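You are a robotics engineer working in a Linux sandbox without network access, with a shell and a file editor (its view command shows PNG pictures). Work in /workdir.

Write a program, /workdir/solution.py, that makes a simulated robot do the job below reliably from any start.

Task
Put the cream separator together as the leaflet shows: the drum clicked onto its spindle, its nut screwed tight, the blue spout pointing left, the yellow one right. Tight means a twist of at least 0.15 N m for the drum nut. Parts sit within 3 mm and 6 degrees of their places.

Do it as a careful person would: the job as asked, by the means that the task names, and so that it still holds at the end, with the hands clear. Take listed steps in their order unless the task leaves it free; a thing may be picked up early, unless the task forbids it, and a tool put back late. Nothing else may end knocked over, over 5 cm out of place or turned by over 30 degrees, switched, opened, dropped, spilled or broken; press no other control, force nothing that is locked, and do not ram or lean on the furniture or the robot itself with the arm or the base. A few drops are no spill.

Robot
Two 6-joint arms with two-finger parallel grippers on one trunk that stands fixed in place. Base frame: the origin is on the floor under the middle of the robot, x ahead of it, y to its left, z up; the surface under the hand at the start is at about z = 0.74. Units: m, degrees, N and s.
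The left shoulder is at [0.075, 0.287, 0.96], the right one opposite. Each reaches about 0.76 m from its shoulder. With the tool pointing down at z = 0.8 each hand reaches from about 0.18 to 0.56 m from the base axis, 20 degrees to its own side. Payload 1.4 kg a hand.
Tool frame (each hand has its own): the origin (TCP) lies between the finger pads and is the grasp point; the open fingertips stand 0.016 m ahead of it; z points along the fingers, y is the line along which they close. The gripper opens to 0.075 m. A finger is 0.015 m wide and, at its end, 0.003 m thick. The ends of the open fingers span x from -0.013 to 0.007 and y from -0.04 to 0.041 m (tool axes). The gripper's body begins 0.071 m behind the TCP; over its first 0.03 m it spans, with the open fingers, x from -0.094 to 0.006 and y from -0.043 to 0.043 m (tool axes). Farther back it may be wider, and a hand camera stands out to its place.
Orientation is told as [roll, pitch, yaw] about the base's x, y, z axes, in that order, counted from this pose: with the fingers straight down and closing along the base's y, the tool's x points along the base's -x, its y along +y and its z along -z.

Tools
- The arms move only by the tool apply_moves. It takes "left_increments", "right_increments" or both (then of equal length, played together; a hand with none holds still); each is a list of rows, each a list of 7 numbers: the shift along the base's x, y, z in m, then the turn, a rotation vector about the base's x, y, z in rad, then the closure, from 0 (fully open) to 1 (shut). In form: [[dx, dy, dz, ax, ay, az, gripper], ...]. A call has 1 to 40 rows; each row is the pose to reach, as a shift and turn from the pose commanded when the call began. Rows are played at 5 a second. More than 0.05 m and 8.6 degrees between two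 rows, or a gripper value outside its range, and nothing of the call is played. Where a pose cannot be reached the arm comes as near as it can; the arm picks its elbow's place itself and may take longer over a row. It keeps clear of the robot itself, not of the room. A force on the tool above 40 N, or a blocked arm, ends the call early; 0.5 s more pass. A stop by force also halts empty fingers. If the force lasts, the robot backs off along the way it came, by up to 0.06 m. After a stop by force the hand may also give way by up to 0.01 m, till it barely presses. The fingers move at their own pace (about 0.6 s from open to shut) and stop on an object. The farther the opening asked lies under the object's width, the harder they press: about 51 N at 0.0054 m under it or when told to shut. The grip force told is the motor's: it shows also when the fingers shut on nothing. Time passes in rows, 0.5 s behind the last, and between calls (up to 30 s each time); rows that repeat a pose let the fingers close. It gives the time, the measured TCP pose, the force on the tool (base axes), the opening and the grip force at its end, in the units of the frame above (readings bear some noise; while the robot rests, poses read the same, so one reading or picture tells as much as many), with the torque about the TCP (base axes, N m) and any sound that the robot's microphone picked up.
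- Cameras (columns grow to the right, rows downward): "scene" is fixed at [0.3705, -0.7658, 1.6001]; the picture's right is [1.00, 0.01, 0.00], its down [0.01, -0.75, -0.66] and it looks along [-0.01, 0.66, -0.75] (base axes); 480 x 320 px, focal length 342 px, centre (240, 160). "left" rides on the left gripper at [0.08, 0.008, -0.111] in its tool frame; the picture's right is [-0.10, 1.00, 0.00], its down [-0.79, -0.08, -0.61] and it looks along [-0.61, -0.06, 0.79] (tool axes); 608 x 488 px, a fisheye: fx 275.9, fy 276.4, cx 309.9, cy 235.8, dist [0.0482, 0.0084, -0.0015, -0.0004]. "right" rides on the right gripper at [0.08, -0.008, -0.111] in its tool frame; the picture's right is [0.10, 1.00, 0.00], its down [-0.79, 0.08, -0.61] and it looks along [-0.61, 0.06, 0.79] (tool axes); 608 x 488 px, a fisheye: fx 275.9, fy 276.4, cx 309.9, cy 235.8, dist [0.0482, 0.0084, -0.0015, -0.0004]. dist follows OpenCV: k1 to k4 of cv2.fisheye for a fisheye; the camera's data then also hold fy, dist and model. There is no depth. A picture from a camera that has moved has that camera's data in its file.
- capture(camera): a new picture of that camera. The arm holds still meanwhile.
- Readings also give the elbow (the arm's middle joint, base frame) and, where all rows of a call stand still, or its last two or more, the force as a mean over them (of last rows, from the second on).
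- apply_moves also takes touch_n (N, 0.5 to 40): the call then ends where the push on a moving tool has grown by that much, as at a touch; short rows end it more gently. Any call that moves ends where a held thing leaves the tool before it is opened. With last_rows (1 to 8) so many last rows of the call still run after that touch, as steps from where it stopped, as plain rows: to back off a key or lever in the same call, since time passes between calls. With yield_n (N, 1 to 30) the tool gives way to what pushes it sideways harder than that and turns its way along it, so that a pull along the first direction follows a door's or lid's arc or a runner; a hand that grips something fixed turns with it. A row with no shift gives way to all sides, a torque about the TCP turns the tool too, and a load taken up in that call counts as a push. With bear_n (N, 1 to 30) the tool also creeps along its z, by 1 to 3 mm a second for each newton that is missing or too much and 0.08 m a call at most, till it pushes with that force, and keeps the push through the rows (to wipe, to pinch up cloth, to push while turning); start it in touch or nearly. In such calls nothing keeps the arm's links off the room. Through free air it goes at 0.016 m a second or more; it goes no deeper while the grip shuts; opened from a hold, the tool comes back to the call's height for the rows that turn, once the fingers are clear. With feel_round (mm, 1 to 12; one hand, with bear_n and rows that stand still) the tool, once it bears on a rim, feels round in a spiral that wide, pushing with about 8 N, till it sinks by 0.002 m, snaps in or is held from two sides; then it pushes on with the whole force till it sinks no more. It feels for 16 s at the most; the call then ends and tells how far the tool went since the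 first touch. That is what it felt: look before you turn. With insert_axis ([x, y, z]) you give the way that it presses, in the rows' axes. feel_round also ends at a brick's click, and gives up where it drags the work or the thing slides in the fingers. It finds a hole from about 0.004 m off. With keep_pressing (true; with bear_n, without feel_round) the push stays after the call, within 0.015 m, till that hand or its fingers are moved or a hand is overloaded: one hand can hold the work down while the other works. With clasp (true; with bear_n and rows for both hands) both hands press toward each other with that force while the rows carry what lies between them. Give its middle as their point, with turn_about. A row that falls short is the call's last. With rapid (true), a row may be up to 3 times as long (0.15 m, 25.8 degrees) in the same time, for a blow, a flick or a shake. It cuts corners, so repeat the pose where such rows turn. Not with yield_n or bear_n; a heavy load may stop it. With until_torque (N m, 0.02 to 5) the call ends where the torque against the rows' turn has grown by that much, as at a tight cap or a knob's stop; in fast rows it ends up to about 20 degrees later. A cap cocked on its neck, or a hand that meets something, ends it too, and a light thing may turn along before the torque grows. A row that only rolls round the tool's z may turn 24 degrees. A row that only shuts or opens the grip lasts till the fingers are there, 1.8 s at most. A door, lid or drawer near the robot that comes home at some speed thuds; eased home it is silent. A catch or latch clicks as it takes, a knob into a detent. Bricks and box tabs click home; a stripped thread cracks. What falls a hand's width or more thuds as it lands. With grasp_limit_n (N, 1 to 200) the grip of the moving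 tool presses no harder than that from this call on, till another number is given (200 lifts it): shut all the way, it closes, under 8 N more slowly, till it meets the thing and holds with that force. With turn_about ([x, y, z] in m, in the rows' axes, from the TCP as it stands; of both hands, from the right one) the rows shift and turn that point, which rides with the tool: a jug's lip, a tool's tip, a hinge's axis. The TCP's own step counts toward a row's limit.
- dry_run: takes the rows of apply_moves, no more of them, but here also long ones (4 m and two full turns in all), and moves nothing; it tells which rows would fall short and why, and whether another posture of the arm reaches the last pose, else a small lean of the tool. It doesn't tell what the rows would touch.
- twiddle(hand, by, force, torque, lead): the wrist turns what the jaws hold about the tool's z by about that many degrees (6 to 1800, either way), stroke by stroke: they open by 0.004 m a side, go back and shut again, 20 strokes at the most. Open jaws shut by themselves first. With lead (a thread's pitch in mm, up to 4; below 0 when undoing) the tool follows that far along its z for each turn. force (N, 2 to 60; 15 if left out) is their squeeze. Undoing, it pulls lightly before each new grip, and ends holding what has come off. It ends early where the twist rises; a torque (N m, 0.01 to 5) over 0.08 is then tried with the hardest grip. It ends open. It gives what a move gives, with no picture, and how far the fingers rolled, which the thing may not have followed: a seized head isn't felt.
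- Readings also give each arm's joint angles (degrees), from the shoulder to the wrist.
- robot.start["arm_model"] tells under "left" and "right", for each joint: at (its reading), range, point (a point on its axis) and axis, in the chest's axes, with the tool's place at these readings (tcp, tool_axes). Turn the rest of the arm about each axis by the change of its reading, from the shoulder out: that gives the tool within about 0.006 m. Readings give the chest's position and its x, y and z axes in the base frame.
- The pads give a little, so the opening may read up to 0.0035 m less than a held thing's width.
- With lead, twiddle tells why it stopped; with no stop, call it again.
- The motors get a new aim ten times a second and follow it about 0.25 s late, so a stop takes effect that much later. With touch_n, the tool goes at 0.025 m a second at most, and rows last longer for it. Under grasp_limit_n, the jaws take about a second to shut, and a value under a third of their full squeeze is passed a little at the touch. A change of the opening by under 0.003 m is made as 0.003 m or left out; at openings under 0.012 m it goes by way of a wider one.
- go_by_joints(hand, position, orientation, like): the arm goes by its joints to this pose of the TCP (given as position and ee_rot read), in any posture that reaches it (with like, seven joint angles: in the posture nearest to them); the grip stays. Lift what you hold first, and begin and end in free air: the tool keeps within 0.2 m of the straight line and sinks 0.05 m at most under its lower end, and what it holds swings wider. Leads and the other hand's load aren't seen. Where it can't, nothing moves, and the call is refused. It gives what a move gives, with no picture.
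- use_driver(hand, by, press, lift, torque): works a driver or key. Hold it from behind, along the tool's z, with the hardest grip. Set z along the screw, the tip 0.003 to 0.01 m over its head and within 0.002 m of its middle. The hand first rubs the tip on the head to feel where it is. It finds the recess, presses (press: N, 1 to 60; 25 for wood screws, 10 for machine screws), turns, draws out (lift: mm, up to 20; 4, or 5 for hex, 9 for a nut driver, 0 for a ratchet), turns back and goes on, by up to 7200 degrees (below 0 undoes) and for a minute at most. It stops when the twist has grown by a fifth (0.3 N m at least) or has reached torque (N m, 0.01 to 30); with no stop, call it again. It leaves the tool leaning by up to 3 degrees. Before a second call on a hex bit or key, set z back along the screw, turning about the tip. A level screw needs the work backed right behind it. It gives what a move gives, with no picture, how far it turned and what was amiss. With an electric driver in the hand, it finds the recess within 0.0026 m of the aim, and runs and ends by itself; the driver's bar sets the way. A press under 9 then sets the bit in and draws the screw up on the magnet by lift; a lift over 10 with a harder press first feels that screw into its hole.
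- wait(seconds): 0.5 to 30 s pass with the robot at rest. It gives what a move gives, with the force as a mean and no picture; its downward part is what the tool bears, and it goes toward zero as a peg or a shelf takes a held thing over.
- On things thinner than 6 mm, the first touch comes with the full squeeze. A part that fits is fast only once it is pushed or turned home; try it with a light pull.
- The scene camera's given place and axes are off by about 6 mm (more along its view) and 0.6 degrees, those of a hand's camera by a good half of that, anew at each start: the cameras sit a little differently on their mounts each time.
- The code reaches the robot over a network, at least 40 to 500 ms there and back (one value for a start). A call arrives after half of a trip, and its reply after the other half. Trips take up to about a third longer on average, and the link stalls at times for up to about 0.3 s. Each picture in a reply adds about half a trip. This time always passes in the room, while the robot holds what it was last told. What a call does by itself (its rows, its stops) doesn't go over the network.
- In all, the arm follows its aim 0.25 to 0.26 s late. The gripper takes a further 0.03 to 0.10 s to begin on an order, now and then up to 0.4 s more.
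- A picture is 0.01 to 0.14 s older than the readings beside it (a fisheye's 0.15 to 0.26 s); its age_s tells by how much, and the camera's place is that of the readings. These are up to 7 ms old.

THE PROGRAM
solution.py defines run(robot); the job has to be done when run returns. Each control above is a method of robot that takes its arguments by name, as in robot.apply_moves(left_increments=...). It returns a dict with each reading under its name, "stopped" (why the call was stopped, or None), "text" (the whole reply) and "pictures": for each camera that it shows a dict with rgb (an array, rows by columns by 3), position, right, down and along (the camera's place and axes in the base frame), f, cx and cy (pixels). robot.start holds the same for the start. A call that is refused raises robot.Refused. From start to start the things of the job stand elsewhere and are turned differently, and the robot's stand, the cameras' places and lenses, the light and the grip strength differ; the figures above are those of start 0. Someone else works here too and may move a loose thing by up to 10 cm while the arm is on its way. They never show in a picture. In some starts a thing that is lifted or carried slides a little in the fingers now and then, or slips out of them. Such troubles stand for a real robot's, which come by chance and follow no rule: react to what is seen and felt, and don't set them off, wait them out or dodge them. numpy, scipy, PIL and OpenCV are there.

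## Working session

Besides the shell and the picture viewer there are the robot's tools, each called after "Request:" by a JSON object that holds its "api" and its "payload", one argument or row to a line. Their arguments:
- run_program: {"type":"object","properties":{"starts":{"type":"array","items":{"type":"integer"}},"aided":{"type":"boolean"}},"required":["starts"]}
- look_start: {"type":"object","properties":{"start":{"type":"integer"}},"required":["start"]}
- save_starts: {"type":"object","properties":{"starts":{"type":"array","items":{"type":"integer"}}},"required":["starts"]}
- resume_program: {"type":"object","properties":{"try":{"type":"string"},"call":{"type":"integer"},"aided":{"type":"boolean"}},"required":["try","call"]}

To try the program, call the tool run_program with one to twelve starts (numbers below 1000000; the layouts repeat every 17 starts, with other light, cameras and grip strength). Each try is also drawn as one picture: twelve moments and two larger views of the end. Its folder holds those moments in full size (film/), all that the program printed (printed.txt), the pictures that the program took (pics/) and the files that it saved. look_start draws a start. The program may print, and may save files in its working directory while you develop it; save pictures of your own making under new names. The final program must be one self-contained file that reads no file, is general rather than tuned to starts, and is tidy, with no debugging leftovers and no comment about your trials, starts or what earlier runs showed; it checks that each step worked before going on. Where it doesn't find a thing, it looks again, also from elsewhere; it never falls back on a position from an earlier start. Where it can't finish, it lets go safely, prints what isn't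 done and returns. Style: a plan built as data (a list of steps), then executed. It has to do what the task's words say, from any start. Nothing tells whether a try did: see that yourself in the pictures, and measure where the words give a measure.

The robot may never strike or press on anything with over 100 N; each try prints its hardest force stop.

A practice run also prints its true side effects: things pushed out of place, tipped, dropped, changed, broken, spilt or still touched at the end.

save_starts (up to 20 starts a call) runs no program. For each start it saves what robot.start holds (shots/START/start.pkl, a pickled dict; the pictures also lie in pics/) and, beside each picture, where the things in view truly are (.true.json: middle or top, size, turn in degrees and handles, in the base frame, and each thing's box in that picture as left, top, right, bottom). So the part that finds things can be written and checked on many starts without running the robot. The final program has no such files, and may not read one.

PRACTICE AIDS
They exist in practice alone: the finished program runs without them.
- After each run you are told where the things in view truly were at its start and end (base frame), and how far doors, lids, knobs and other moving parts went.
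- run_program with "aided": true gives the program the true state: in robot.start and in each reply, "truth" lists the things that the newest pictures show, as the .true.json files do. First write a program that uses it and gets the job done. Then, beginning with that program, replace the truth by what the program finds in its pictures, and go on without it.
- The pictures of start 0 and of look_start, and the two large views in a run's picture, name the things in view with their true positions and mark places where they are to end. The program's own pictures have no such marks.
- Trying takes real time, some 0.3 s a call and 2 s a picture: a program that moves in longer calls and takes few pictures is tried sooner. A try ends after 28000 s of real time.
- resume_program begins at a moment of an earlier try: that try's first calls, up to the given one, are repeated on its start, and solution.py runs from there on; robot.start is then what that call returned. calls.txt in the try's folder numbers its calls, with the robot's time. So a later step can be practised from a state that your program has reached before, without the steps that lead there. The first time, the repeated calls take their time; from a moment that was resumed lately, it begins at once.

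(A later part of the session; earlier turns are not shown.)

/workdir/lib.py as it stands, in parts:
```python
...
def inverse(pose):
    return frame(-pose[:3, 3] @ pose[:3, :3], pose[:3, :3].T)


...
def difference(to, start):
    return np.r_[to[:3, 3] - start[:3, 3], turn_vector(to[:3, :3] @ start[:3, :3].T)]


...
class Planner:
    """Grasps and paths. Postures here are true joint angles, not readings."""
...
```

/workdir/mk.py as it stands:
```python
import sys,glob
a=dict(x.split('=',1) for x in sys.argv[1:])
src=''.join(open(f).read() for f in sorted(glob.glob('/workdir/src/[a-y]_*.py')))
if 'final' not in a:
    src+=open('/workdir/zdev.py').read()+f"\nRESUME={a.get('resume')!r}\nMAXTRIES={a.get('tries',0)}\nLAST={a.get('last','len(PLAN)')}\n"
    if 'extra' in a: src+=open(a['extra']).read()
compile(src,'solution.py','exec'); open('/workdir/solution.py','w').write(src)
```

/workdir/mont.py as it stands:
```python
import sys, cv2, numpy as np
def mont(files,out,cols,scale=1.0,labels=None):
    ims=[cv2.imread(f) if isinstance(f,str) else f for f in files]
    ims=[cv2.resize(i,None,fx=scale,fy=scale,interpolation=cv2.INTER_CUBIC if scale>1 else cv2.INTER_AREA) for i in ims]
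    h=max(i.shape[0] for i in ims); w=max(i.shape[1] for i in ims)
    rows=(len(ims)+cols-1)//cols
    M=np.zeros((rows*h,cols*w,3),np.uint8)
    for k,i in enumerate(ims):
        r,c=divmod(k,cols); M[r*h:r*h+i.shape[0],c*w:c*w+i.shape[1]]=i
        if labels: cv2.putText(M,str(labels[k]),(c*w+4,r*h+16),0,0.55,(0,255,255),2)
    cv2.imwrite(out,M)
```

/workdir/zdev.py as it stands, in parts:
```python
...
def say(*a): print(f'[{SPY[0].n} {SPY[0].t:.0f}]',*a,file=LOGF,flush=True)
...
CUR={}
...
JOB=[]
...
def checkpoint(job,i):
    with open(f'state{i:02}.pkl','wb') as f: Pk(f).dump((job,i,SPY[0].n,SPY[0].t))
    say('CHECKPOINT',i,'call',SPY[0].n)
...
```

Request:
{"api": "run_program", "payload": {
  "starts": [73,74,75,76,77,78,79,80,81,82,83,84]
}}

```text
start 73: the program ran to its end; ended at 1530 s after 617 calls; force stops 0; side effects: none; picture: runs/063_start73/film.png
truly, at the start (base frame, m): cone disc middle [0.298, -0.256, 0.771], turned -93.0 degrees; cone disc middle [0.293, -0.343, 0.771], turned -93.0 degrees; cone disc middle [0.289, -0.431, 0.771], turned -93.0 degrees; cone disc middle [0.386, -0.26, 0.771], turned -93.0 degrees; cone disc middle [0.381, -0.348, 0.771], turned -93.0 degrees; cone disc middle [0.377, -0.436, 0.771], turned -93.0 degrees; top disc middle [0.473, -0.264, 0.777], turned -93.0 degrees; drum hood middle [0.492, -0.129, 0.769], turned -165.0 degrees; skim spout middle [0.286, 0.24, 0.765], turned 78.0 degrees; cream spout middle [0.461, 0.233, 0.765], turned 104.0 degrees; float chamber middle [0.379, 0.463, 0.758], turned -166.0 degrees; milk float middle [0.293, -0.122, 0.748], turned -49.0 degrees; milk tank middle [0.671, 0.135, 0.79], turned 154.0 degrees; tank stopper middle [0.465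, -0.44, 0.813], turned -93.0 degrees; drum bottom middle [0.319, 0.073, 0.762], turned 2.0 degrees; drum nut middle [0.403, -0.147, 0.746], turned 95.0 degrees
truly, at the end (base frame, m): skim spout middle [0.405, 0.018, 0.852], turned 90.0 degrees; cream spout middle [0.405, -0.06, 0.896], turned -92.0 degrees; float chamber middle [0.406, -0.02, 0.933], turned 123.0 degrees; milk tank middle [0.406, -0.019, 0.995], turned 112.0 degrees; tank stopper middle [0.406, -0.019, 1.015], turned -33.0 degrees; drying board middle [0.381, -0.348, 0.762], turned -93.0 degrees
milk float: the milk float is not where it was
The separator is assembled.

start 74: the program ran to its end; ended at 1337 s after 613 calls; force stops 0; side effects: none; picture: runs/063_start74/film.png
truly, at the start (base frame, m): cone disc middle [0.328, -0.198, 0.771], turned -100.0 degrees; cone disc middle [0.313, -0.285, 0.771], turned -100.0 degrees; cone disc middle [0.297, -0.371, 0.771], turned -100.0 degrees; cone disc middle [0.414, -0.213, 0.771], turned -100.0 degrees; cone disc middle [0.399, -0.3, 0.771], turned -100.0 degrees; cone disc middle [0.384, -0.387, 0.771], turned -100.0 degrees; top disc middle [0.501, -0.229, 0.777], turned -100.0 degrees; drum hood middle [0.266, 0.139, 0.769], turned -64.0 degrees; skim spout middle [0.283, 0.427, 0.765], turned 80.0 degrees; cream spout middle [0.464, 0.209, 0.765], turned 105.0 degrees; float chamber middle [0.566, 0.42, 0.758], turned -70.0 degrees; milk float middle [0.304, 0.041, 0.748], turned 17.0 degrees; milk tank middle [0.662, 0.092, 0.79], turned -86.0 degrees; tank stopper middle [0.471, -0.402, 0.813], turned -100.0 degrees; drum bottom middle [0.321, -0.077, 0.784], turned -71.0 degrees; drum nut middle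 [0.527, 0.053, 0.746], turned -11.0 degrees
truly, at the end (base frame, m): skim spout middle [0.405, 0.068, 0.852], turned 90.0 degrees; cream spout middle [0.406, -0.01, 0.896], turned -90.0 degrees; float chamber middle [0.404, 0.029, 0.933], turned -109.0 degrees; milk tank middle [0.406, 0.029, 0.995], turned -89.0 degrees; tank stopper middle [0.406, 0.031, 1.015], turned -49.0 degrees; drying board middle [0.399, -0.3, 0.762], turned -100.0 degrees
The separator is assembled.

start 75: the program ran to its end; ended at 1416 s after 619 calls; force stops 0; side effects: none; picture: runs/063_start75/film.png
truly, at the start (base frame, m): cone disc middle [0.213, -0.161, 0.771], turned -92.0 degrees; cone disc middle [0.21, -0.248, 0.771], turned -92.0 degrees; cone disc middle [0.207, -0.336, 0.771], turned -92.0 degrees; cone disc middle [0.301, -0.164, 0.771], turned -92.0 degrees; cone disc middle [0.298, -0.252, 0.771], turned -92.0 degrees; cone disc middle [0.295, -0.34, 0.771], turned -92.0 degrees; top disc middle [0.389, -0.167, 0.777], turned -92.0 degrees; drum hood middle [0.44, -0.052, 0.769], turned -151.0 degrees; skim spout middle [0.236, 0.412, 0.765], turned 93.0 degrees; cream spout middle [0.383, 0.293, 0.765], turned 100.0 degrees; float chamber middle [0.466, 0.478, 0.758], turned -86.0 degrees; milk float middle [0.231, 0.145, 0.748], turned 93.0 degrees; milk tank middle [0.604, 0.292, 0.79], turned -68.0 degrees; tank stopper middle [0.383, -0.343, 0.813], turned -92.0 degrees; drum bottom middle [0.32, -0.02, 0.762], turned -39.0 degrees; drum nut middle [0.495, -0.182, 0.746], turned -153.0 degrees
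truly, at the end (base frame, m): skim spout middle [0.355, 0.118, 0.852], turned 90.0 degrees; cream spout middle [0.354, 0.041, 0.896], turned -93.0 degrees; float chamber middle [0.355, 0.08, 0.933], turned -144.0 degrees; milk tank middle [0.354, 0.079, 0.995], turned -106.0 degrees; tank stopper middle [0.354, 0.08, 1.015], turned -53.0 degrees; drying board middle [0.298, -0.252, 0.762], turned -92.0 degrees
The separator is assembled.

start 76: the program ran to its end; ended at 1395 s after 670 calls; force stops 0; side effects: none; picture: runs/063_start76/film.png
truly, at the start (base frame, m): cone disc middle [0.397, -0.216, 0.771], turned -85.0 degrees; cone disc middle [0.405, -0.304, 0.771], turned -85.0 degrees; cone disc middle [0.414, -0.392, 0.771], turned -85.0 degrees; cone disc middle [0.485, -0.208, 0.771], turned -85.0 degrees; cone disc middle [0.493, -0.296, 0.771], turned -85.0 degrees; cone disc middle [0.501, -0.383, 0.771], turned -85.0 degrees; top disc middle [0.572, -0.2, 0.777], turned -85.0 degrees; drum hood middle [0.394, 0.039, 0.769], turned 41.0 degrees; skim spout middle [0.384, 0.247, 0.765], turned 86.0 degrees; cream spout middle [0.526, 0.143, 0.765], turned -91.0 degrees; float chamber middle [0.486, 0.47, 0.758], turned -17.0 degrees; milk float middle [0.406, -0.065, 0.748], turned 93.0 degrees; milk tank middle [0.708, 0.257, 0.79], turned -91.0 degrees; tank stopper middle [0.589, -0.375, 0.813], turned -85.0 degrees; drum bottom middle [0.649, -0.057, 0.762], turned -19.0 degrees; drum nut middle [0.676, -0.255, 0.746], turned 36.0 degrees
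truly, at the end (base frame, m): skim spout middle [0.505, 0.018, 0.852], turned 89.0 degrees; cream spout middle [0.504, -0.059, 0.896], turned -89.0 degrees; float chamber middle [0.505, -0.021, 0.933], turned -88.0 degrees; milk tank middle [0.506, -0.021, 0.995], turned -122.0 degrees; tank stopper middle [0.506, -0.02, 1.015], turned -44.0 degrees; drying board middle [0.493, -0.296, 0.762], turned -85.0 degrees
The separator is assembled.

start 77: the program ran to its end; ended at 1434 s after 637 calls; force stops 0; side effects: none; picture: runs/063_start77/film.png
truly, at the start (base frame, m): cone disc middle [0.232, -0.249, 0.771], turned -91.0 degrees; cone disc middle [0.23, -0.337, 0.771], turned -91.0 degrees; cone disc middle [0.229, -0.425, 0.771], turned -91.0 degrees; cone disc middle [0.32, -0.25, 0.771], turned -91.0 degrees; cone disc middle [0.318, -0.338, 0.771], turned -91.0 degrees; cone disc middle [0.317, -0.426, 0.771], turned -91.0 degrees; top disc middle [0.408, -0.251, 0.777], turned -91.0 degrees; drum hood middle [0.232, 0.106, 0.769], turned -84.0 degrees; skim spout middle [0.214, 0.256, 0.765], turned 87.0 degrees; cream spout middle [0.39, 0.235, 0.765], turned 74.0 degrees; float chamber middle [0.345, 0.485, 0.758], turned -22.0 degrees; milk float middle [0.218, -0.013, 0.748], turned -11.0 degrees; milk tank middle [0.6, 0.298, 0.79], turned 23.0 degrees; tank stopper middle [0.405, -0.427, 0.813], turned -91.0 degrees; drum bottom middle [0.295, -0.143, 0.762], turned -155.0 degrees; drum nut middle [0.496, -0.214, 0.746], turned 154.0 degrees
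truly, at the end (base frame, m): skim spout middle [0.355, 0.02, 0.852], turned 90.0 degrees; cream spout middle [0.355, -0.058, 0.896], turned -90.0 degrees; float chamber middle [0.355, -0.018, 0.933], turned -86.0 degrees; milk tank middle [0.356, -0.019, 0.995], turned -27.0 degrees; tank stopper middle [0.357, -0.018, 1.015], turned -31.0 degrees; drying board middle [0.318, -0.338, 0.762], turned -91.0 degrees
The separator is assembled.

start 78: the program ran to its end; ended at 1329 s after 627 calls; force stops 0; side effects: none; picture: runs/063_start78/film.png
truly, at the start (base frame, m): cone disc middle [0.197, -0.203, 0.771], turned -84.0 degrees; cone disc middle [0.206, -0.291, 0.771], turned -84.0 degrees; cone disc middle [0.215, -0.378, 0.771], turned -84.0 degrees; cone disc middle [0.285, -0.194, 0.771], turned -84.0 degrees; cone disc middle [0.293, -0.282, 0.771], turned -84.0 degrees; cone disc middle [0.302, -0.369, 0.771], turned -84.0 degrees; top disc middle [0.372, -0.185, 0.777], turned -84.0 degrees; drum hood middle [0.246, 0.119, 0.769], turned 123.0 degrees; skim spout middle [0.249, 0.314, 0.765], turned 96.0 degrees; cream spout middle [0.428, 0.271, 0.765], turned 71.0 degrees; float chamber middle [0.289, 0.505, 0.758], turned 92.0 degrees; milk float middle [0.558, 0.021, 0.748], turned 4.0 degrees; milk tank middle [0.648, 0.28, 0.79], turned 58.0 degrees; tank stopper middle [0.39, -0.361, 0.813], turned -84.0 degrees; drum bottom middle [0.241, 0.003, 0.762], turned 105.0 degrees; drum nut middle [0.544, -0.043, 0.746], turned -175.0 degrees
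truly, at the end (base frame, m): skim spout middle [0.354, 0.069, 0.852], turned 90.0 degrees; cream spout middle [0.356, -0.009, 0.896], turned -89.0 degrees; float chamber middle [0.355, 0.03, 0.933], turned 15.0 degrees; milk tank middle [0.355, 0.03, 0.995], turned 2.0 degrees; tank stopper middle [0.355, 0.03, 1.015], turned -24.0 degrees; drying board middle [0.293, -0.282, 0.762], turned -84.0 degrees
drum bottom: the drum bottom is not where it was
The separator is assembled.

start 79: the program ran to its end; ended at 1352 s after 576 calls; force stops 0; side effects: none; picture: runs/063_start79/film.png
truly, at the start (base frame, m): cone disc middle [0.308, -0.242, 0.771], turned -90.0 degrees; cone disc middle [0.308, -0.33, 0.771], turned -90.0 degrees; cone disc middle [0.309, -0.418, 0.771], turned -90.0 degrees; cone disc middle [0.396, -0.241, 0.771], turned -90.0 degrees; cone disc middle [0.396, -0.329, 0.771], turned -90.0 degrees; cone disc middle [0.397, -0.417, 0.771], turned -90.0 degrees; top disc middle [0.484, -0.24, 0.777], turned -90.0 degrees; drum hood middle [0.495, -0.026, 0.769], turned 108.0 degrees; skim spout middle [0.23, 0.251, 0.765], turned 97.0 degrees; cream spout middle [0.381, 0.193, 0.765], turned 98.0 degrees; float chamber middle [0.301, 0.481, 0.758], turned 27.0 degrees; milk float middle [0.234, 0.029, 0.748], turned -92.0 degrees; milk tank middle [0.622, 0.231, 0.79], turned 123.0 degrees; tank stopper middle [0.485, -0.416, 0.813], turned -90.0 degrees; drum bottom middle [0.263, -0.075, 0.762], turned 70.0 degrees; drum nut middle [0.449, -0.132, 0.746], turned -136.0 degrees
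truly, at the end (base frame, m): skim spout middle [0.354, 0.018, 0.852], turned 90.0 degrees; cream spout middle [0.355, -0.058, 0.896], turned -89.0 degrees; float chamber middle [0.355, -0.019, 0.933], turned -54.0 degrees; milk tank middle [0.354, -0.02, 0.995], turned 77.0 degrees; tank stopper middle [0.355, -0.018, 1.015], turned -40.0 degrees; drying board middle [0.396, -0.329, 0.762], turned -90.0 degrees
The separator is assembled.

start 80: the program ran to its end; ended at 1347 s after 617 calls; force stops 0; side effects: none; picture: runs/063_start80/film.png
truly, at the start (base frame, m): cone disc middle [0.206, -0.158, 0.771], turned -92.0 degrees; cone disc middle [0.203, -0.246, 0.771], turned -92.0 degrees; cone disc middle [0.2, -0.334, 0.771], turned -92.0 degrees; cone disc middle [0.294, -0.161, 0.771], turned -92.0 degrees; cone disc middle [0.291, -0.249, 0.771], turned -92.0 degrees; cone disc middle [0.288, -0.337, 0.771], turned -92.0 degrees; top disc middle [0.382, -0.164, 0.777], turned -92.0 degrees; drum hood middle [0.576, 0.139, 0.769], turned 73.0 degrees; skim spout middle [0.238, 0.39, 0.765], turned 97.0 degrees; cream spout middle [0.418, 0.237, 0.765], turned 86.0 degrees; float chamber middle [0.314, 0.601, 0.758], turned -83.0 degrees; milk float middle [0.422, -0.007, 0.748], turned 75.0 degrees; milk tank middle [0.624, 0.337, 0.79], turned 49.0 degrees; tank stopper middle [0.376, -0.34, 0.813], turned -92.0 degrees; drum bottom middle [0.236, 0.104, 0.762], turned 123.0 degrees; drum nut middle [0.427, -0.347, 0.753], turned 88.0 degrees
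truly, at the end (base frame, m): skim spout middle [0.355, 0.118, 0.852], turned 90.0 degrees; cream spout middle [0.355, 0.041, 0.896], turned -90.0 degrees; float chamber middle [0.354, 0.08, 0.933], turned -166.0 degrees; milk tank middle [0.355, 0.08, 0.995], turned 2.0 degrees; tank stopper middle [0.356, 0.081, 1.015], turned -53.0 degrees; drying board middle [0.291, -0.249, 0.762], turned -92.0 degrees
The separator is assembled.

start 81: the program ran to its end; ended at 273 s after 118 calls; force stops 0; side effects: none; picture: runs/063_start81/film.png
truly, at the start (base frame, m): cone disc middle [0.331, -0.146, 0.771], turned -76.0 degrees; cone disc middle [0.352, -0.231, 0.771], turned -76.0 degrees; cone disc middle [0.373, -0.317, 0.771], turned -76.0 degrees; cone disc middle [0.416, -0.124, 0.771], turned -76.0 degrees; cone disc middle [0.437, -0.21, 0.771], turned -76.0 degrees; cone disc middle [0.459, -0.295, 0.771], turned -76.0 degrees; top disc middle [0.501, -0.103, 0.777], turned -76.0 degrees; drum hood middle [0.313, 0.237, 0.769], turned -139.0 degrees; skim spout middle [0.297, 0.425, 0.765], turned 73.0 degrees; cream spout middle [0.49, 0.374, 0.765], turned 96.0 degrees; float chamber middle [0.689, 0.376, 0.758], turned 30.0 degrees; milk float middle [0.276, 0.134, 0.748], turned -118.0 degrees; milk tank middle [0.687, 0.166, 0.79], turned -103.0 degrees; tank stopper middle [0.544, -0.274, 0.813], turned -76.0 degrees; drum bottom middle [0.26, 0.027, 0.784], turned -115.0 degrees; drum nut middle [0.42, 0.04, 0.751], turned -43.0 degrees
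truly, at the end (base frame, m): cone disc middle [0.405, 0.13, 0.856], turned -40.0 degrees; cone disc middle [0.352, -0.231, 0.771], turned -76.0 degrees; cone disc middle [0.373, -0.317, 0.771], turned -76.0 degrees; cone disc middle [0.416, -0.125, 0.771], turned -76.0 degrees; cone disc middle [0.437, -0.21, 0.771], turned -76.0 degrees; cone disc middle [0.459, -0.295, 0.771], turned -76.0 degrees; top disc middle [0.501, -0.103, 0.777], turned -76.0 degrees; drum hood middle [0.313, 0.237, 0.769], turned -139.0 degrees; skim spout middle [0.297, 0.425, 0.765], turned 73.0 degrees; cream spout middle [0.49, 0.374, 0.765], turned 96.0 degrees; float chamber middle [0.689, 0.376, 0.758], turned 30.0 degrees; milk float middle [0.276, 0.134, 0.748], turned -118.0 degrees; milk tank middle [0.687, 0.166, 0.79], turned -103.0 degrees; tank stopper middle [0.544, -0.274, 0.813], turned -76.0 degrees; drum bottom middle [0.405, 0.13, 0.873], turned -95.0 degrees; drum nut middle [0.42, 0.04, 0.751], turned -43.0 degrees
cone disc: the cone disc can't be fitted as it is held
cone disc: the cone disc can't be fitted as it is held
cone disc: the cone disc can't be fitted as it is held
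cone disc: the cone disc can't be fitted as it is held
cone disc: the cone disc can't be fitted as it is held
cone disc: the cone disc can't be fitted as it is held
cone disc: the cone disc can't be fitted as it is held
cone disc: the cone disc can't be fitted as it is held
Stopped: the cone disc failed 8 times. Not done: fit the cone disc, fit the cone disc, fit the cone disc, fit the cone disc, fit the cone disc, fit the top disc, fit the drum hood, fit the drum nut, keep_in_reach the milk float, keep_in_reach the cream spout, keep_in_reach the float chamber, keep_in_reach the milk tank, fit the skim spout, fit the cream spout, aim the skim spout, aim the cream spout, fit the float chamber, fit the milk float, fit the milk tank, fit the tank stopper, aim the skim spout, aim the cream spout, centre the tank stopper, aim the skim spout, aim the cream spout

start 82: the program ran to its end; ended at 1324 s after 610 calls; force stops 0; side effects: none; picture: runs/063_start82/film.png
truly, at the start (base frame, m): cone disc middle [0.243, -0.219, 0.771], turned -88.0 degrees; cone disc middle [0.246, -0.307, 0.771], turned -88.0 degrees; cone disc middle [0.25, -0.395, 0.771], turned -88.0 degrees; cone disc middle [0.331, -0.215, 0.771], turned -88.0 degrees; cone disc middle [0.334, -0.303, 0.771], turned -88.0 degrees; cone disc middle [0.337, -0.391, 0.771], turned -88.0 degrees; top disc middle [0.419, -0.212, 0.777], turned -88.0 degrees; drum hood middle [0.237, 0.137, 0.769], turned -78.0 degrees; skim spout middle [0.231, 0.306, 0.765], turned 86.0 degrees; cream spout middle [0.403, 0.2, 0.765], turned -95.0 degrees; float chamber middle [0.386, 0.435, 0.758], turned -64.0 degrees; milk float middle [0.505, 0.027, 0.748], turned -93.0 degrees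; milk tank middle [0.611, 0.303, 0.79], turned -37.0 degrees; tank stopper middle [0.425, -0.388, 0.813], turned -88.0 degrees; drum bottom middle [0.234, -0.11, 0.762], turned 169.0 degrees; drum nut middle [0.44, -0.118, 0.746], turned 96.0 degrees
truly, at the end (base frame, m): skim spout middle [0.354, 0.068, 0.852], turned 90.0 degrees; cream spout middle [0.355, -0.009, 0.896], turned -88.0 degrees; float chamber middle [0.354, 0.031, 0.933], turned -128.0 degrees; milk tank middle [0.354, 0.031, 0.995], turned -73.0 degrees; tank stopper middle [0.355, 0.031, 1.015], turned -27.0 degrees; drying board middle [0.334, -0.303, 0.762], turned -88.0 degrees
The separator is assembled.

start 83: the program ran to its end; ended at 1359 s after 641 calls; force stops 0; side effects: none; picture: runs/063_start83/film.png
truly, at the start (base frame, m): cone disc middle [0.265, -0.272, 0.771], turned -65.0 degrees; cone disc middle [0.302, -0.352, 0.771], turned -65.0 degrees; cone disc middle [0.339, -0.432, 0.771], turned -65.0 degrees; cone disc middle [0.345, -0.235, 0.771], turned -65.0 degrees; cone disc middle [0.382, -0.315, 0.771], turned -65.0 degrees; cone disc middle [0.419, -0.395, 0.771], turned -65.0 degrees; top disc middle [0.425, -0.198, 0.777], turned -65.0 degrees; drum hood middle [0.547, 0.173, 0.769], turned 23.0 degrees; skim spout middle [0.262, 0.301, 0.765], turned 88.0 degrees; cream spout middle [0.43, 0.269, 0.765], turned 92.0 degrees; float chamber middle [0.382, 0.494, 0.758], turned 1.0 degrees; milk float middle [0.326, 0.094, 0.748], turned 31.0 degrees; milk tank middle [0.743, 0.256, 0.79], turned 124.0 degrees; tank stopper middle [0.499, -0.358, 0.813], turned -65.0 degrees; drum bottom middle [0.268, -0.078, 0.762],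 turned 168.0 degrees; drum nut middle [0.525, 0.073, 0.746], turned -171.0 degrees
truly, at the end (base frame, m): skim spout middle [0.405, 0.07, 0.852], turned 90.0 degrees; cream spout middle [0.405, -0.008, 0.896], turned -90.0 degrees; float chamber middle [0.404, 0.03, 0.933], turned -61.0 degrees; milk tank middle [0.405, 0.03, 0.995], turned 103.0 degrees; drying board middle [0.382, -0.315, 0.762], turned -65.0 degrees
cone disc: the cone disc does not sit right
The separator is assembled.

start 84: the program ran to its end; ended at 1528 s after 649 calls; force stops 0; side effects: none; picture: runs/063_start84/film.png
truly, at the start (base frame, m): cone disc middle [0.253, -0.129, 0.771], turned -76.0 degrees; cone disc middle [0.274, -0.214, 0.771], turned -76.0 degrees; cone disc middle [0.296, -0.299, 0.771], turned -76.0 degrees; cone disc middle [0.338, -0.107, 0.771], turned -76.0 degrees; cone disc middle [0.36, -0.192, 0.771], turned -76.0 degrees; cone disc middle [0.381, -0.278, 0.771], turned -76.0 degrees; top disc middle [0.423, -0.085, 0.777], turned -76.0 degrees; drum hood middle [0.278, 0.196, 0.769], turned 149.0 degrees; skim spout middle [0.268, 0.397, 0.765], turned 87.0 degrees; cream spout middle [0.422, 0.374, 0.765], turned 89.0 degrees; float chamber middle [0.37, 0.581, 0.758], turned 166.0 degrees; milk float middle [0.305, 0.032, 0.748], turned -87.0 degrees; milk tank middle [0.603, 0.385, 0.79], turned -176.0 degrees; tank stopper middle [0.467, -0.256, 0.813], turned -76.0 degrees; drum bottom middle [0.487, 0.025, 0.762], turned -88.0 degrees; drum nut middle [0.639, -0.049, 0.746], turned 120.0 degrees
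truly, at the end (base frame, m): skim spout middle [0.405, 0.169, 0.852], turned 90.0 degrees; cream spout middle [0.404, 0.092, 0.896], turned -92.0 degrees; float chamber middle [0.406, 0.13, 0.933], turned 95.0 degrees; milk tank middle [0.406, 0.13, 0.995], turned 146.0 degrees; tank stopper middle [0.406, 0.13, 1.015], turned -36.0 degrees
drum nut: the hand does not get down to the drum nut
The separator is assembled.
```

```bash
cd /workdir; sed -n 40,118p runs/063_start81/calls.txt | tr '\n' ';'; echo; ls runs/063_start81/pics | grep png | tail -24 | tr '\n' ' '; python3 -c "
from mont import mont
import cv2,glob
fs=sorted(glob.glob('runs/063_start81/pics/*.png'))[-16:]
mont([cv2.rotate(cv2.imread(f),cv2.ROTATE_180)[60:] for f in fs],'v/a.png',4,0.66,[f.split('/')[-1] for f in fs])
fs=sorted(glob.glob('runs/063_start83/pics/*.png'))[-8:]
mont([cv2.rotate(cv2.imread(f),cv2.ROTATE_180)[60:] for f in fs],'v/b.png',4,0.66,[f.split('/')[-1] for f in fs])
"
```

```text
40 94.6 s capture;41 98.2 s apply_moves;42 129.0 s apply_moves;43 129.6 s dry_run;44 135.9 s apply_moves;45 136.2 s capture;46 139.5 s apply_moves;47 139.7 s capture;48 142.3 s apply_moves;49 144.8 s apply_moves;50 146.1 s apply_moves;51 148.9 s apply_moves;52 149.1 s capture;53 149.8 s dry_run;54 154.1 s apply_moves;55 154.3 s capture;56 156.5 s apply_moves;57 156.7 s capture;58 158.7 s apply_moves;59 160.2 s apply_moves;60 161.7 s apply_moves;61 164.0 s apply_moves;62 166.2 s apply_moves;63 169.9 s apply_moves;64 171.4 s apply_moves;65 174.6 s apply_moves;66 178.2 s apply_moves;67 178.7 s dry_run;68 183.7 s apply_moves;69 183.9 s capture;70 187.0 s apply_moves;71 187.2 s capture;72 189.7 s apply_moves;73 191.5 s apply_moves;74 194.0 s apply_moves;75 195.3 s apply_moves;76 198.0 s apply_moves;77 198.2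 s capture;78 198.9 s dry_run;79 204.0 s apply_moves;80 204.4 s capture;81 207.0 s apply_moves;82 207.2 s capture;83 209.0 s apply_moves;84 210.7 s apply_moves;85 212.2 s apply_moves;86 214.8 s apply_moves;87 216.5 s apply_moves;88 218.0 s apply_moves;89 220.5 s apply_moves;90 223.1 s apply_moves;91 224.6 s apply_moves;92 227.9 s apply_moves;93 228.1 s capture;94 232.1 s apply_moves;95 232.5 s dry_run;96 237.0 s apply_moves;97 237.2 s capture;98 240.4 s apply_moves;99 240.6 s capture;100 243.1 s apply_moves;101 244.8 s apply_moves;102 246.5 s apply_moves;103 249.0 s apply_moves;104 250.4 s apply_moves;105 253.2 s apply_moves;106 253.4 s capture;107 253.8 s capture;108 254.3 s capture;109 254.8 s capture;110 255.2 s capture;111 255.7 s capture;112 256.1 s capture;113 256.7 s capture;114 259.8 s apply_moves;115 261.3 s apply_moves;116 264.1 s apply_moves;117 264.6 s dry_run;118 272.5 s apply_moves;
047_right.png 050_right.png 052_right.png 060_left.png 062_left.png 068_left.png 072_left.png 074_left.png 088_left.png 091_left.png 098_left.png 101_left.png 104_left.png 117_left.png 121_left.png 124_left.png 132_left.png 133_left.png 134_left.png 135_left.png 136_left.png 137_left.png 138_left.png 139_left.png 
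```

View /workdir/v/a.png

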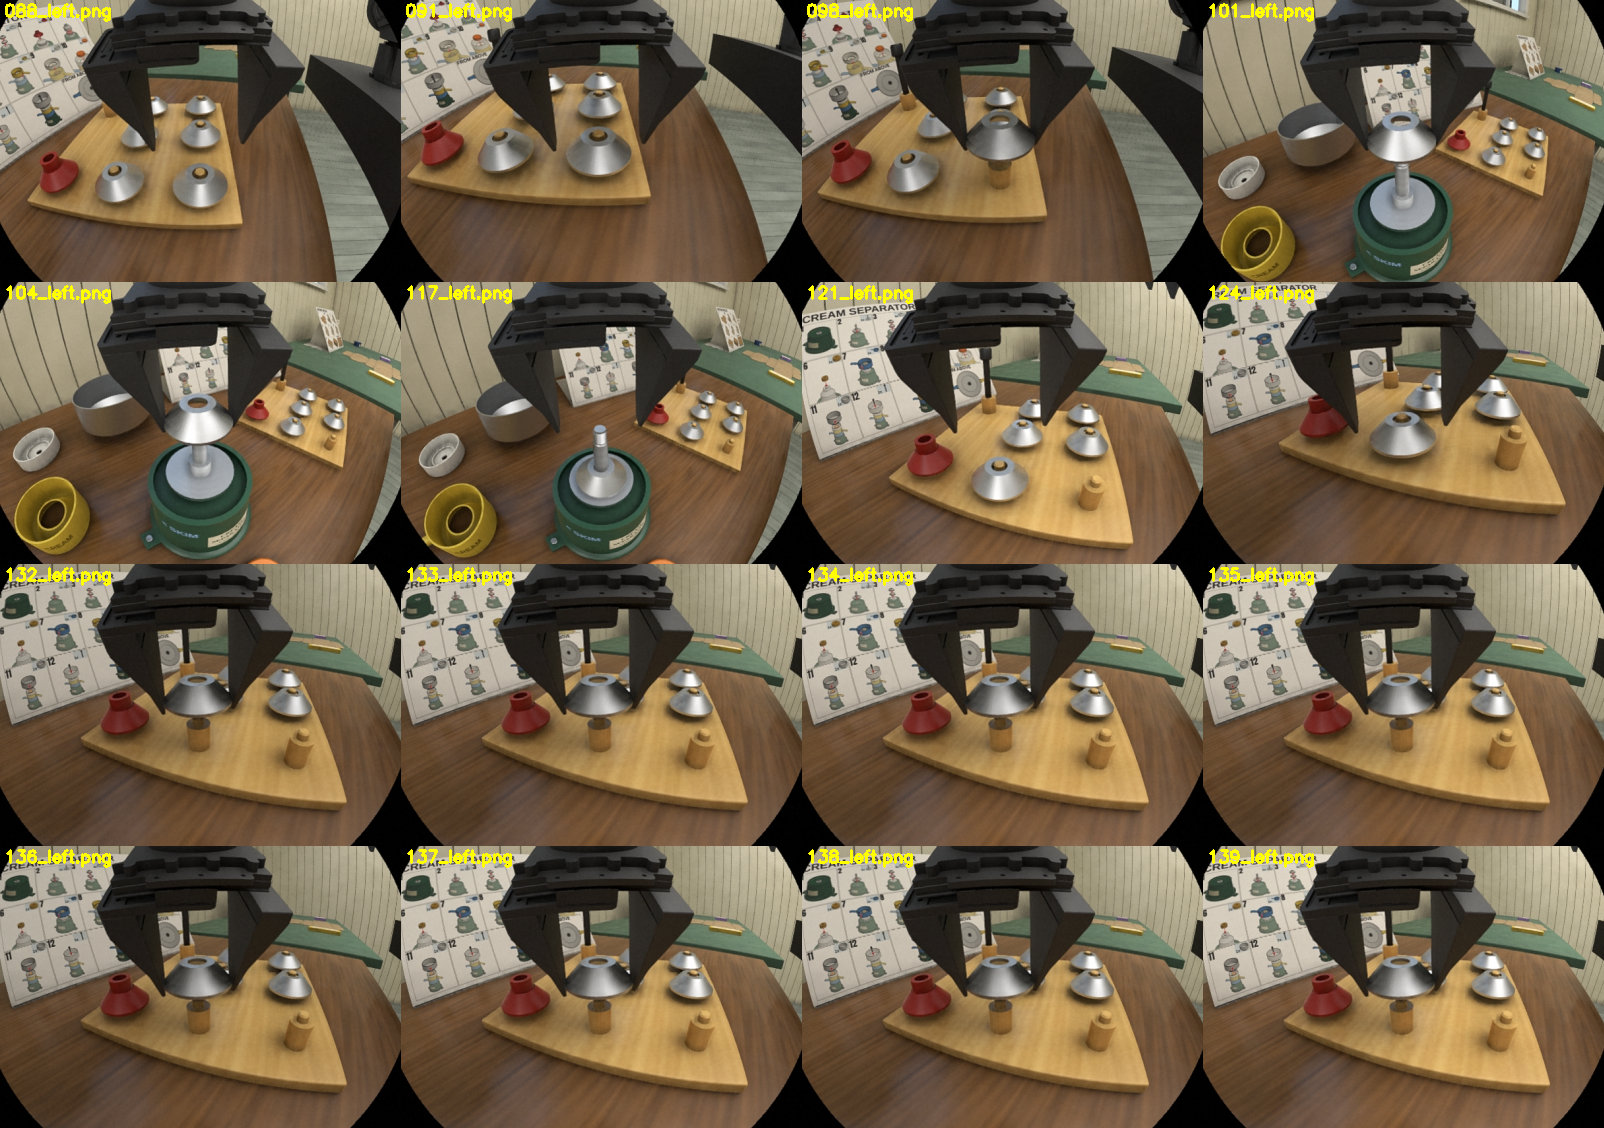

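View /workdir/v/b.png

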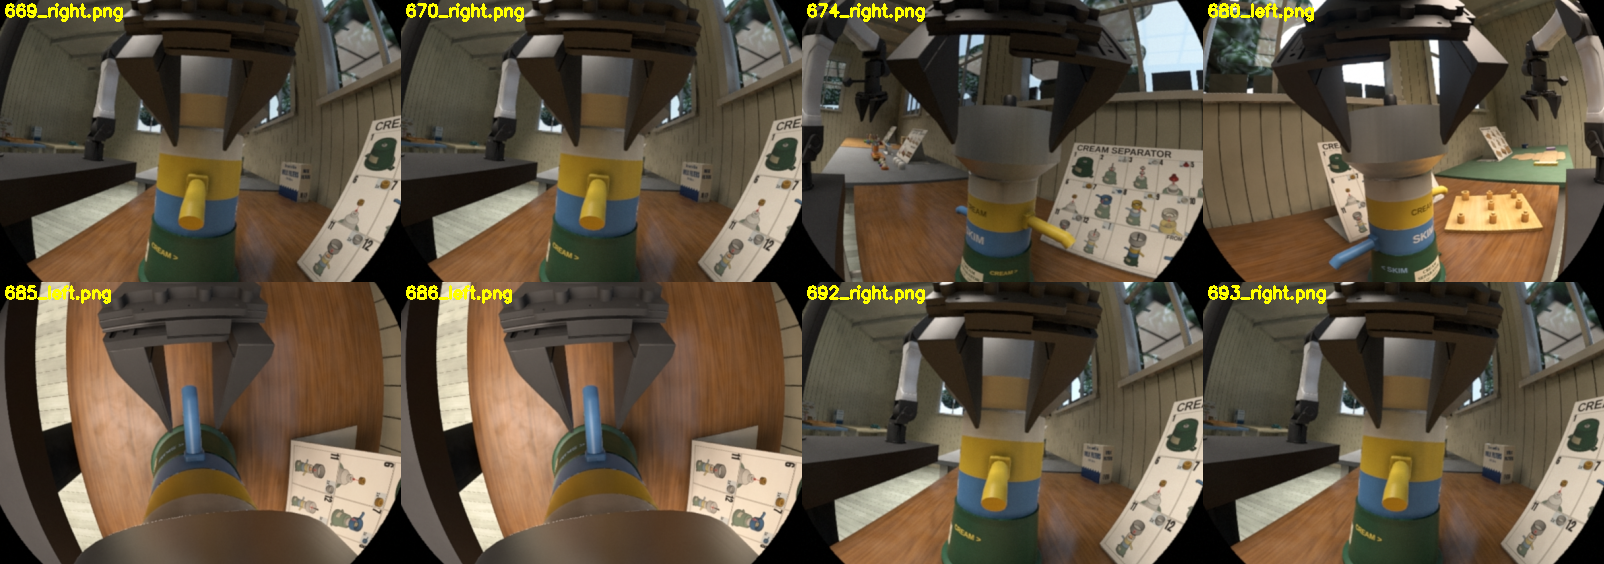

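```bash
cd /workdir && export OMP_NUM_THREADS=1 OPENBLAS_NUM_THREADS=1 && cat > x_held.py <<'EOF'

_bs=Planner.best_spin
def best_spin(pl,thing,goal,rise,opening):
    r=_bs(pl,thing,goal,rise,opening)
    if r is None and not CUR.get('saved'):
        CUR['saved']=1; checkpoint(JOB[0],99); g=JOB[0].grasp.pose; say('NOSPIN held',difference(inverse(thing.pose),g)*[1000,1000,1000,57,57,57])
    return r
Planner.best_spin=best_spin
EOF
python3 mk.py last=3 extra=x_held.py; sed -n '/^def run/,$p' src/i_job.py >/dev/null; grep -n "def slide" -A14 src/d_belief.py; grep -n "def suppose" -A22 src/d_belief.py; grep -n '"cone disc"\|"drum bottom"\|"base"' -A2 src/b_shapes.py | head -40
```

```text
132:    def slide(self, thing, size):
133-        """Allows that a held thing may have slid between the pads, by about so many millimetres."""
134-        deviations = size * np.array([MM, 0.1 * MM, MM, 0.3 * DEG, 2 * DEG, 0.3 * DEG])
135-        self.covariance[thing.slot, thing.slot] += deviations**2
136-
137-    def tool_slopes(self, hand):
138-        slopes = np.zeros((6, len(self.covariance)))
139-        slopes[:, self.arm_slot[hand]] = self.true_tool(hand, self.readings[hand].joints, self.readings[hand].trail)[1]
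140-        return slopes
141-
142-    def camera_slopes(self, hand):
143-        slopes, tool = self.tool_slopes(hand), self.tool(hand)
144-        slopes[:, self.arm_slot[hand][SEAT]] = twists((tool @ self.mount(hand))[:3, 3], tool[:3, :3])
145-        return slopes
146-
119:    def suppose(self, thing, pose, deviations, holder=None):
120-        """Forgets what was known of a thing and starts from this pose, given in the base frame."""
121-        parent = self.tool(holder) if holder else np.eye(4)
122-        thing.pose, thing.holder = inverse(parent) @ pose, holder
123-        axes = np.kron(np.eye(2), parent[:3, :3])
124-        self.covariance[thing.slot] = self.covariance[:, thing.slot] = 0
125-        self.covariance[np.ix_(thing.slot, thing.slot)] = axes.T @ np.diag(deviations**2) @ axes
126-
127-    def loosen(self, thing, deviations):
128-        """Allows that the thing may have moved by about this much."""
129-        axes = np.kron(np.eye(2), self.tool(thing.holder)[:3, :3] if thing.holder else np.eye(3))
130-        self.covariance[np.ix_(thing.slot, thing.slot)] += axes.T @ np.diag(deviations**2) @ axes
131-
132-    def slide(self, thing, size):
133-        """Allows that a held thing may have slid between the pads, by about so many millimetres."""
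134-        deviations = size * np.array([MM, 0.1 * MM, MM, 0.3 * DEG, 2 * DEG, 0.3 * DEG])
135-        self.covariance[thing.slot, thing.slot] += deviations**2
136-
137-    def tool_slopes(self, hand):
138-        slopes = np.zeros((6, len(self.covariance)))
139-        slopes[:, self.arm_slot[hand]] = self.true_tool(hand, self.readings[hand].joints, self.readings[hand].trail)[1]
140-        return slopes
141-
156:    "base": [Turned([(0, 0), (74, 0), (73.8, 6.5), (66, 10), (58, 92.8), (52, 92.8), (52, 85), (14, 85),
157-                     (14, 89), (5.2, 89), (5.2, 97.6), (3.5, 99.3), (0, 99.3)], dull=(7, 9))] + SCREWS,
158:    "drum bottom": [Turned([(0, 12), (6.1, 12), (6.1, 0), (28, 0), (28, 11.5), (36, 11.5), (36, 16.3),
159-                            (11.3, 16.3), (11.3, 32.5), (6.6, 32.5), (6.6, 73.5), (4.7, 73.5), (4.7, 86),
160-                            (3.5, 88), (0, 88)], dull=(1, 4, 7, 9, 11))],
161:    "cone disc": [Turned([(27, 0), (28, 0), (28, 1.8), (14, 18.3), (7.4, 18.3), (7.4, 16), (13, 16)],
162-                         dull=(0, 5, 6))],
163-    "top disc": [Turned([(27, 0), (28, 0), (28, 1.8), (14, 18.3), (12, 18.3), (12, 30), (7.3, 30), (7.3, 16),
--
184:HUE_OF = {"base": "green", "top disc": "red", "drum nut": "brass", "skim spout": "blue", "cream spout": "yellow",
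185-          "milk float": "orange", "tank stopper": "black"}
186-
```

Request:
{"api": "run_program", "payload": {
  "starts": [81],
  "aided": true
}}

```text
start 81: the program ran to its end; ended at 370 s after 166 calls; force stops 0; side effects: sep disc1 is still touched; sep disc2 is still touched; picture: runs/064_start81/film.png
truly, at the start (base frame, m): cone disc middle [0.331, -0.146, 0.771], turned -76.0 degrees; cone disc middle [0.352, -0.231, 0.771], turned -76.0 degrees; cone disc middle [0.373, -0.317, 0.771], turned -76.0 degrees; cone disc middle [0.416, -0.124, 0.771], turned -76.0 degrees; cone disc middle [0.437, -0.21, 0.771], turned -76.0 degrees; cone disc middle [0.459, -0.295, 0.771], turned -76.0 degrees; top disc middle [0.501, -0.103, 0.777], turned -76.0 degrees; drum hood middle [0.313, 0.237, 0.769], turned -139.0 degrees; skim spout middle [0.297, 0.425, 0.765], turned 73.0 degrees; cream spout middle [0.49, 0.374, 0.765], turned 96.0 degrees; float chamber middle [0.689, 0.376, 0.758], turned 30.0 degrees; milk float middle [0.276, 0.134, 0.748], turned -118.0 degrees; milk tank middle [0.687, 0.166, 0.79], turned -103.0 degrees; tank stopper middle [0.544, -0.274, 0.813], turned -76.0 degrees; drum bottom middle [0.26, 0.027, 0.784], turned -115.0 degrees; drum nut middle [0.42, 0.04, 0.751], turned -43.0 degrees
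truly, at the end (base frame, m): cone disc middle [0.405, 0.132, 0.961], turned -38.0 degrees; cone disc middle [0.405, 0.132, 0.965], turned 3.0 degrees; cone disc middle [0.373, -0.317, 0.771], turned -76.0 degrees; cone disc middle [0.416, -0.124, 0.771], turned -76.0 degrees; cone disc middle [0.437, -0.21, 0.771], turned -76.0 degrees; cone disc middle [0.459, -0.295, 0.771], turned -76.0 degrees; top disc middle [0.501, -0.103, 0.777], turned -76.0 degrees; drum hood middle [0.313, 0.237, 0.769], turned -139.0 degrees; skim spout middle [0.297, 0.425, 0.765], turned 73.0 degrees; cream spout middle [0.49, 0.374, 0.765], turned 96.0 degrees; float chamber middle [0.689, 0.376, 0.758], turned 30.0 degrees; milk float middle [0.276, 0.134, 0.748], turned -118.0 degrees; milk tank middle [0.687, 0.166, 0.79], turned -103.0 degrees; tank stopper middle [0.544, -0.274, 0.813], turned -76.0 degrees; drum bottom middle [0.405, 0.13, 0.873], turned -95.0 degrees; drum nut middle [0.42, 0.04, 0.751], turned -43.0 degrees
cone disc: the cone disc is not where it was
cone disc: the cone disc can't be fitted as it is held
cone disc: the cone disc can't be fitted as it is held
cone disc: the cone disc can't be fitted as it is held
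cone disc: the cone disc can't be fitted as it is held
cone disc: the cone disc can't be fitted as it is held
cone disc: the cone disc can't be fitted as it is held
cone disc: the cone disc can't be fitted as it is held
TROUBLE the cone disc failed 8 times
```

```bash
cd /workdir; sed -n '/CHECKPOINT 1 /,$p' runs/064_start81/trace.txt | cut -c1-210 | head -90
```

```text
[67 174] CHECKPOINT 1 call 67
[67 174] TAKE cone disc left cost0.4 w56 tilt20 h10 [ 329.6 -141.4  771.8] [ 58.3  57.   68.   35.3  86.1 -11. ] 
[71 184] look l disc.66  | disc [ -73.1 -277.1   22. ] tilt[-0.1  0.1] yaw-0
[73 187] look l disc.68  | disc [ -73.1 -277.1   22. ] tilt[-0.   0.2] yaw-0
[75 192]   short of grasp cone disc [ 0.7 -0.1  0.2]
[76 194]   grip 0->55.1 13.7N limit14
[77 196]   grip 0->54.6 50.6N limit200
[79 198] look l disc.67  | disc [ -72.5 -278.2   59.6] tilt[-0.   0.9] yaw-0
[81 204]   move 35.0 err [ 1.3 -0.7  0.4] [  1.3  -0.3 187.8] tilt[-0.2  0.1] yaw40 F [ 0.3  0.3 -1.8]
[82 204] look l base.75 disc.67  | disc [  1.3  -1.3 187.3] tilt[-0.3 -0.1] yaw40
[83 207]   move 12.0 err [-0.8  0.9  0.6] [ -0.4   1.4 169.5] tilt[ 0.1 -0. ] yaw40 F [-1.4  0.1 -0.1]
[84 207] look l base.75 disc.69  | disc [ -0.7   1.2 169.3] tilt[-0.  -0.2] yaw40
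[85 210]   move 4.0 err [ 0.  -0.8  0.3] [  0.8  -1.5 170. ] tilt[-0.4  0.3] yaw40 F [ 0.  -0.7 -0.3]
[86 211]   move 4.0 err [-0.3 -1.3  0.2] [  0.6  -1.7 170. ] tilt[-0.5  0.2] yaw40 F [ 2.3 -0.2  0.3]
[87 213]   move 4.0 err [0.3 0.6 0.1] [  1.5   0.6 170.1] tilt[-0.8 -0.3] yaw40 F [ 1.6 -0.4 -0.7]
[88 215]   move 4.0 err [ 1.  -0.2  1.7] [  0.5   1.7 155.7] tilt[ 1.1 -1.2] yaw40 F [-0.7 -0.5  0. ]
[89 217]   move 4.0 err [1.7 0.1 0.6] [  2.6  -0.2 156.5] tilt[ 0.6 -0.7] yaw40 F [ 1.7 -0.8  0. ]
[90 219]   move 4.0 err [ 1.3 -0.3  0.2] [  2.3  -0.7 156.5] tilt[ 0.7 -0.5] yaw40 F [ 1.  -0.1 -0.2]
[91 220]   move 4.0 err [ 0.7 -1.   0.1] [  1.5  -1.6 156.4] tilt[ 0.9 -0.4] yaw40 F [-1.2  0.1 -2.3]
[92 223]   move 4.0 err [ 0.9 -0.5  1.4] [ -0.3  -0.3 140.9] tilt[ 3.  -1.4] yaw40 F [-0.5 -0.2 -0.7]
[93 226]   move 12.0 err [ 0.4 -1.   2.2] [  0.5  -1.1 115.5] tilt[-0.2  0.2] yaw40 F [ 1.   0.3 -0.5]
[96 230] look l base.75 disc.63  | disc [  1.6  -0.5 106.3] tilt[-0.7  0.7] yaw40
[97 230] TRUTH [('cone disc', [0.406, 0.13, 0.856], -36.0, 0, [0.847, 0.865])]
[97 230] CHECKPOINT 2 call 97
[97 230] TAKE cone disc right cost0.7 w56 tilt30 h10 [ 348.1 -228.3  772.6] [ 20.8  16.4 141.8   1.9 112.9  46.7] 
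[103 246] look r disc.57  | disc [ -51.1 -362.7   22. ] tilt[-0.   0.1] yaw0
[105 250] look r disc.57 disc.49 top.48  | disc [ -51.1 -362.6   22. ] tilt[-0.   0.1] yaw0
[107 254]   short of grasp cone disc [1.1 0.1 0.4]
[108 257]   grip 0->55.2 13.9N limit14
[109 258]   grip 0->54.8 50.0N limit200
[111 261] look r disc.63 top.49  | disc [ -51.3 -362.5   53.9] tilt[ 0.7 -0.4] yaw0
[113 268]   move 35.0 err [0.1 1.1 1.7] [  0.4   0.3 189.4] tilt[-0.2 -0.2] yaw79 F [1.9 3.9 1.4]
[114 268] look r base.58 skim.49 crea.44 disc.68 <disc0.47> | disc [  1.5  -0.  189. ] tilt[-0.7 -0.8] yaw79
[115 270]   move 12.0 err [ 1.2 -0.3 -5.7] [  1.3  -0.7 163.1] tilt[0.3 0.3] yaw80 F [-1.4 -2.3 -0.8]
[116 270] look r base.63 skim.48 crea.49 disc.67  | disc [  0.8  -0.3 163. ] tilt[0.3 0.3] yaw80
[117 272]   move 4.0 err [-0.6 -2.6 -0.3] [ -1.   -2.7 162.7] tilt[0.7 0.8] yaw80 F [ 1.6  2.4 -0.5]
[118 274]   move 4.0 err [-0.1  1.2  0.4] [ -0.4   1.6 164. ] tilt[0.3 0. ] yaw80 F [ 0.1  0.6 -0.7]
[119 276]   move 4.0 err [-1.6 -1.  -0.6] [ -1.5  -1.2 163.2] tilt[0.5 0.7] yaw80 F [-1.7 -2.7 -1.1]
[120 278]   move 4.0 err [0.8 0.2 4.1] [ -0.8  -1.9 158.3] tilt[0.8 1. ] yaw80 F [-4.6 -4.7 -2.5]
[121 286]   RUB [ -2.    0.  152.8] tilt[1.5 0.8] yaw80
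[122 288]   move 4.0 err [-1.2  0.2  0.6] [ -1.5   0.4 153.7] tilt[1. 1.] yaw80 F [2.1 3.6 0.4]
[123 290]   move 4.0 err [-0.1  0.3  0.3] [  0.4   0.5 154.4] tilt[0.6 0.9] yaw80 F [ 0.5 -0.2 -0.8]
[124 292]   move 4.0 err [-0.4  0.5  1.7] [ -1.1  -0.8 141.2] tilt[1.5 2. ] yaw80 F [ 0.6 -0.3 -1.4]
[125 294]   move 12.0 err [ 0.1 -0.   3.7] [  0.1   0.  117. ] tilt[-0.2 -0.2] yaw80 F [1.8 2.8 0.8]
[128 300] look r base.62 skim.48 crea.42 cham.44 disc.41!  | disc [ -0.    0.  108.8] tilt[-0. -0.] yaw80
[128 300] PRINT cone disc: the cone disc is not where it was
[128 300] SEARCH cone disc
[134 317] look l base.78 <disc0.35> | base [0. 0. 0.] tilt[-0.  0.] yaw-0
[138 324] look l base.75 <disc0.32> | base [0. 0. 0.] tilt[-0.  0.] yaw-0
[142 330] look l base.79 <disc0.32> | base [0. 0. 0.] tilt[-0.  0.] yaw-0
[142 330]   guesses 0.15 3 0.55 [404.4 131.8 851.7] [-0.  0.] ; 0.54 [404.4 131.9 848.7] [-0.  0.] ; 0.53 [404.4 131.8 848.7] [-0.  0.] ; 0.51 [404.4 131.8 854.7] [-0.  0.]
[142 330]   found [  0.6  -0.8 111.5] tilt[-1.1  1.1] yaw-0
[142 330] TAKE cone disc left cost0.6 w56 tilt10 h12 [402.7 132.5 863.1] [26.  27.1 97.  44.4 88.7 -4.4] 
[146 340] look l base.75 disc.56  | disc [  0.9  -0.6 111. ] tilt[-1.3  1.3] yaw-1
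[148 343] look l base.75 disc.62  | disc [  1.1  -0.7 110.6] tilt[-1.3  1.2] yaw-0
[150 348]   short of grasp cone disc [-0.4  0.1 -0.4]
[151 350]   grip 0->54.4 12.4N limit14
[152 352]   grip 0->53.8 49.8N limit200
[153 355]   move 12.0 err [ 0.6 -0.5 -0.2] [  1.7  -1.1 186.9] tilt[-1.4  1.3] yaw-0 F [-2.1  0.8 -1.7]
[154 355] look l base.73 disc.61 <disc0.08> | disc [  2.6   1.  189.3] tilt[-8.1 -5.9] yaw-0
[154 355] CHECKPOINT 99 call 154
[154 355] NOSPIN held [ 1.2  1.8 -2.6 -7.2  6.3 -0. ]
[154 355] PRINT cone disc: the cone disc can't be fitted as it is held
[155 357]   move 12.0 err [0.6 0.3 1.3] [  3.3   1.6 195.6] tilt[-8.1 -5.8] yaw-0 F [ 0.8 -0.3 -0.4]
[156 357] look l base.72 disc.67 <disc0.09> | disc [  3.5   1.4 195.8] tilt[-9.8 -6.6] yaw-1
[156 357] PRINT cone disc: the cone disc can't be fitted as it is held
[157 360]   move 12.0 err [-0.2  0.5 -0.3] [  3.5   2.2 200.5] tilt[-9.7 -6.7] yaw-1 F [ 1.2  0.4 -0.8]
[158 360] look l base.73 disc.72 <disc0.06> | disc [  3.6   1.6 200.4] tilt[-10.5  -6.8] yaw-1
[158 360] PRINT cone disc: the cone disc can't be fitted as it is held
[159 362]   move 12.0 err [ 0.2 -0.1 -1.8] [  3.8   1.8 203.6] tilt[-10.5  -6.8] yaw-1 F [ 0.5 -0.7 -1.2]
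[160 362] look l base.73 disc.74 <disc0.07> | disc [  3.7   1.6 203.6] tilt[-10.7  -6.9] yaw-1
[160 362] PRINT cone disc: the cone disc can't be fitted as it is held
[161 365]   move 12.0 err [-1.1 -0.1 -2.5] [  2.7   1.7 206. ] tilt[-10.5  -7. ] yaw-1 F [ 0.6 -1.2  0. ]
[162 365] look l base.73 disc.74 <disc0.07> | disc [  2.8   2.  206. ] tilt[-10.5  -7.1] yaw-1
[162 365] PRINT cone disc: the cone disc can't be fitted as it is held
[163 368]   move 12.0 err [-0.2 -0.3 -0.5] [  2.6   1.8 210.5] tilt[-10.5  -7. ] yaw-1 F [-0.9 -0.2 -0.4]
[164 368] look l base.73 disc.72 <disc0.09> | disc [  2.8   2.1 210.5] tilt[-10.7  -7.1] yaw-1
[164 368] PRINT cone disc: the cone disc can't be fitted as it is held
[165 370]   move 12.0 err [-0.1  0.3  0.8] [  2.7   2.5 216.2] tilt[-10.6  -7.2] yaw-1 F [ 2.  -0.5 -0.5]
[166 370] look l base.73 disc.73 <disc0.07> | disc [  2.7   2.4 215.9] tilt[-10.6  -7.2] yaw-1
[166 370] PRINT cone disc: the cone disc can't be fitted as it is held
[166 370] PRINT TROUBLE the cone disc failed 8 times
```

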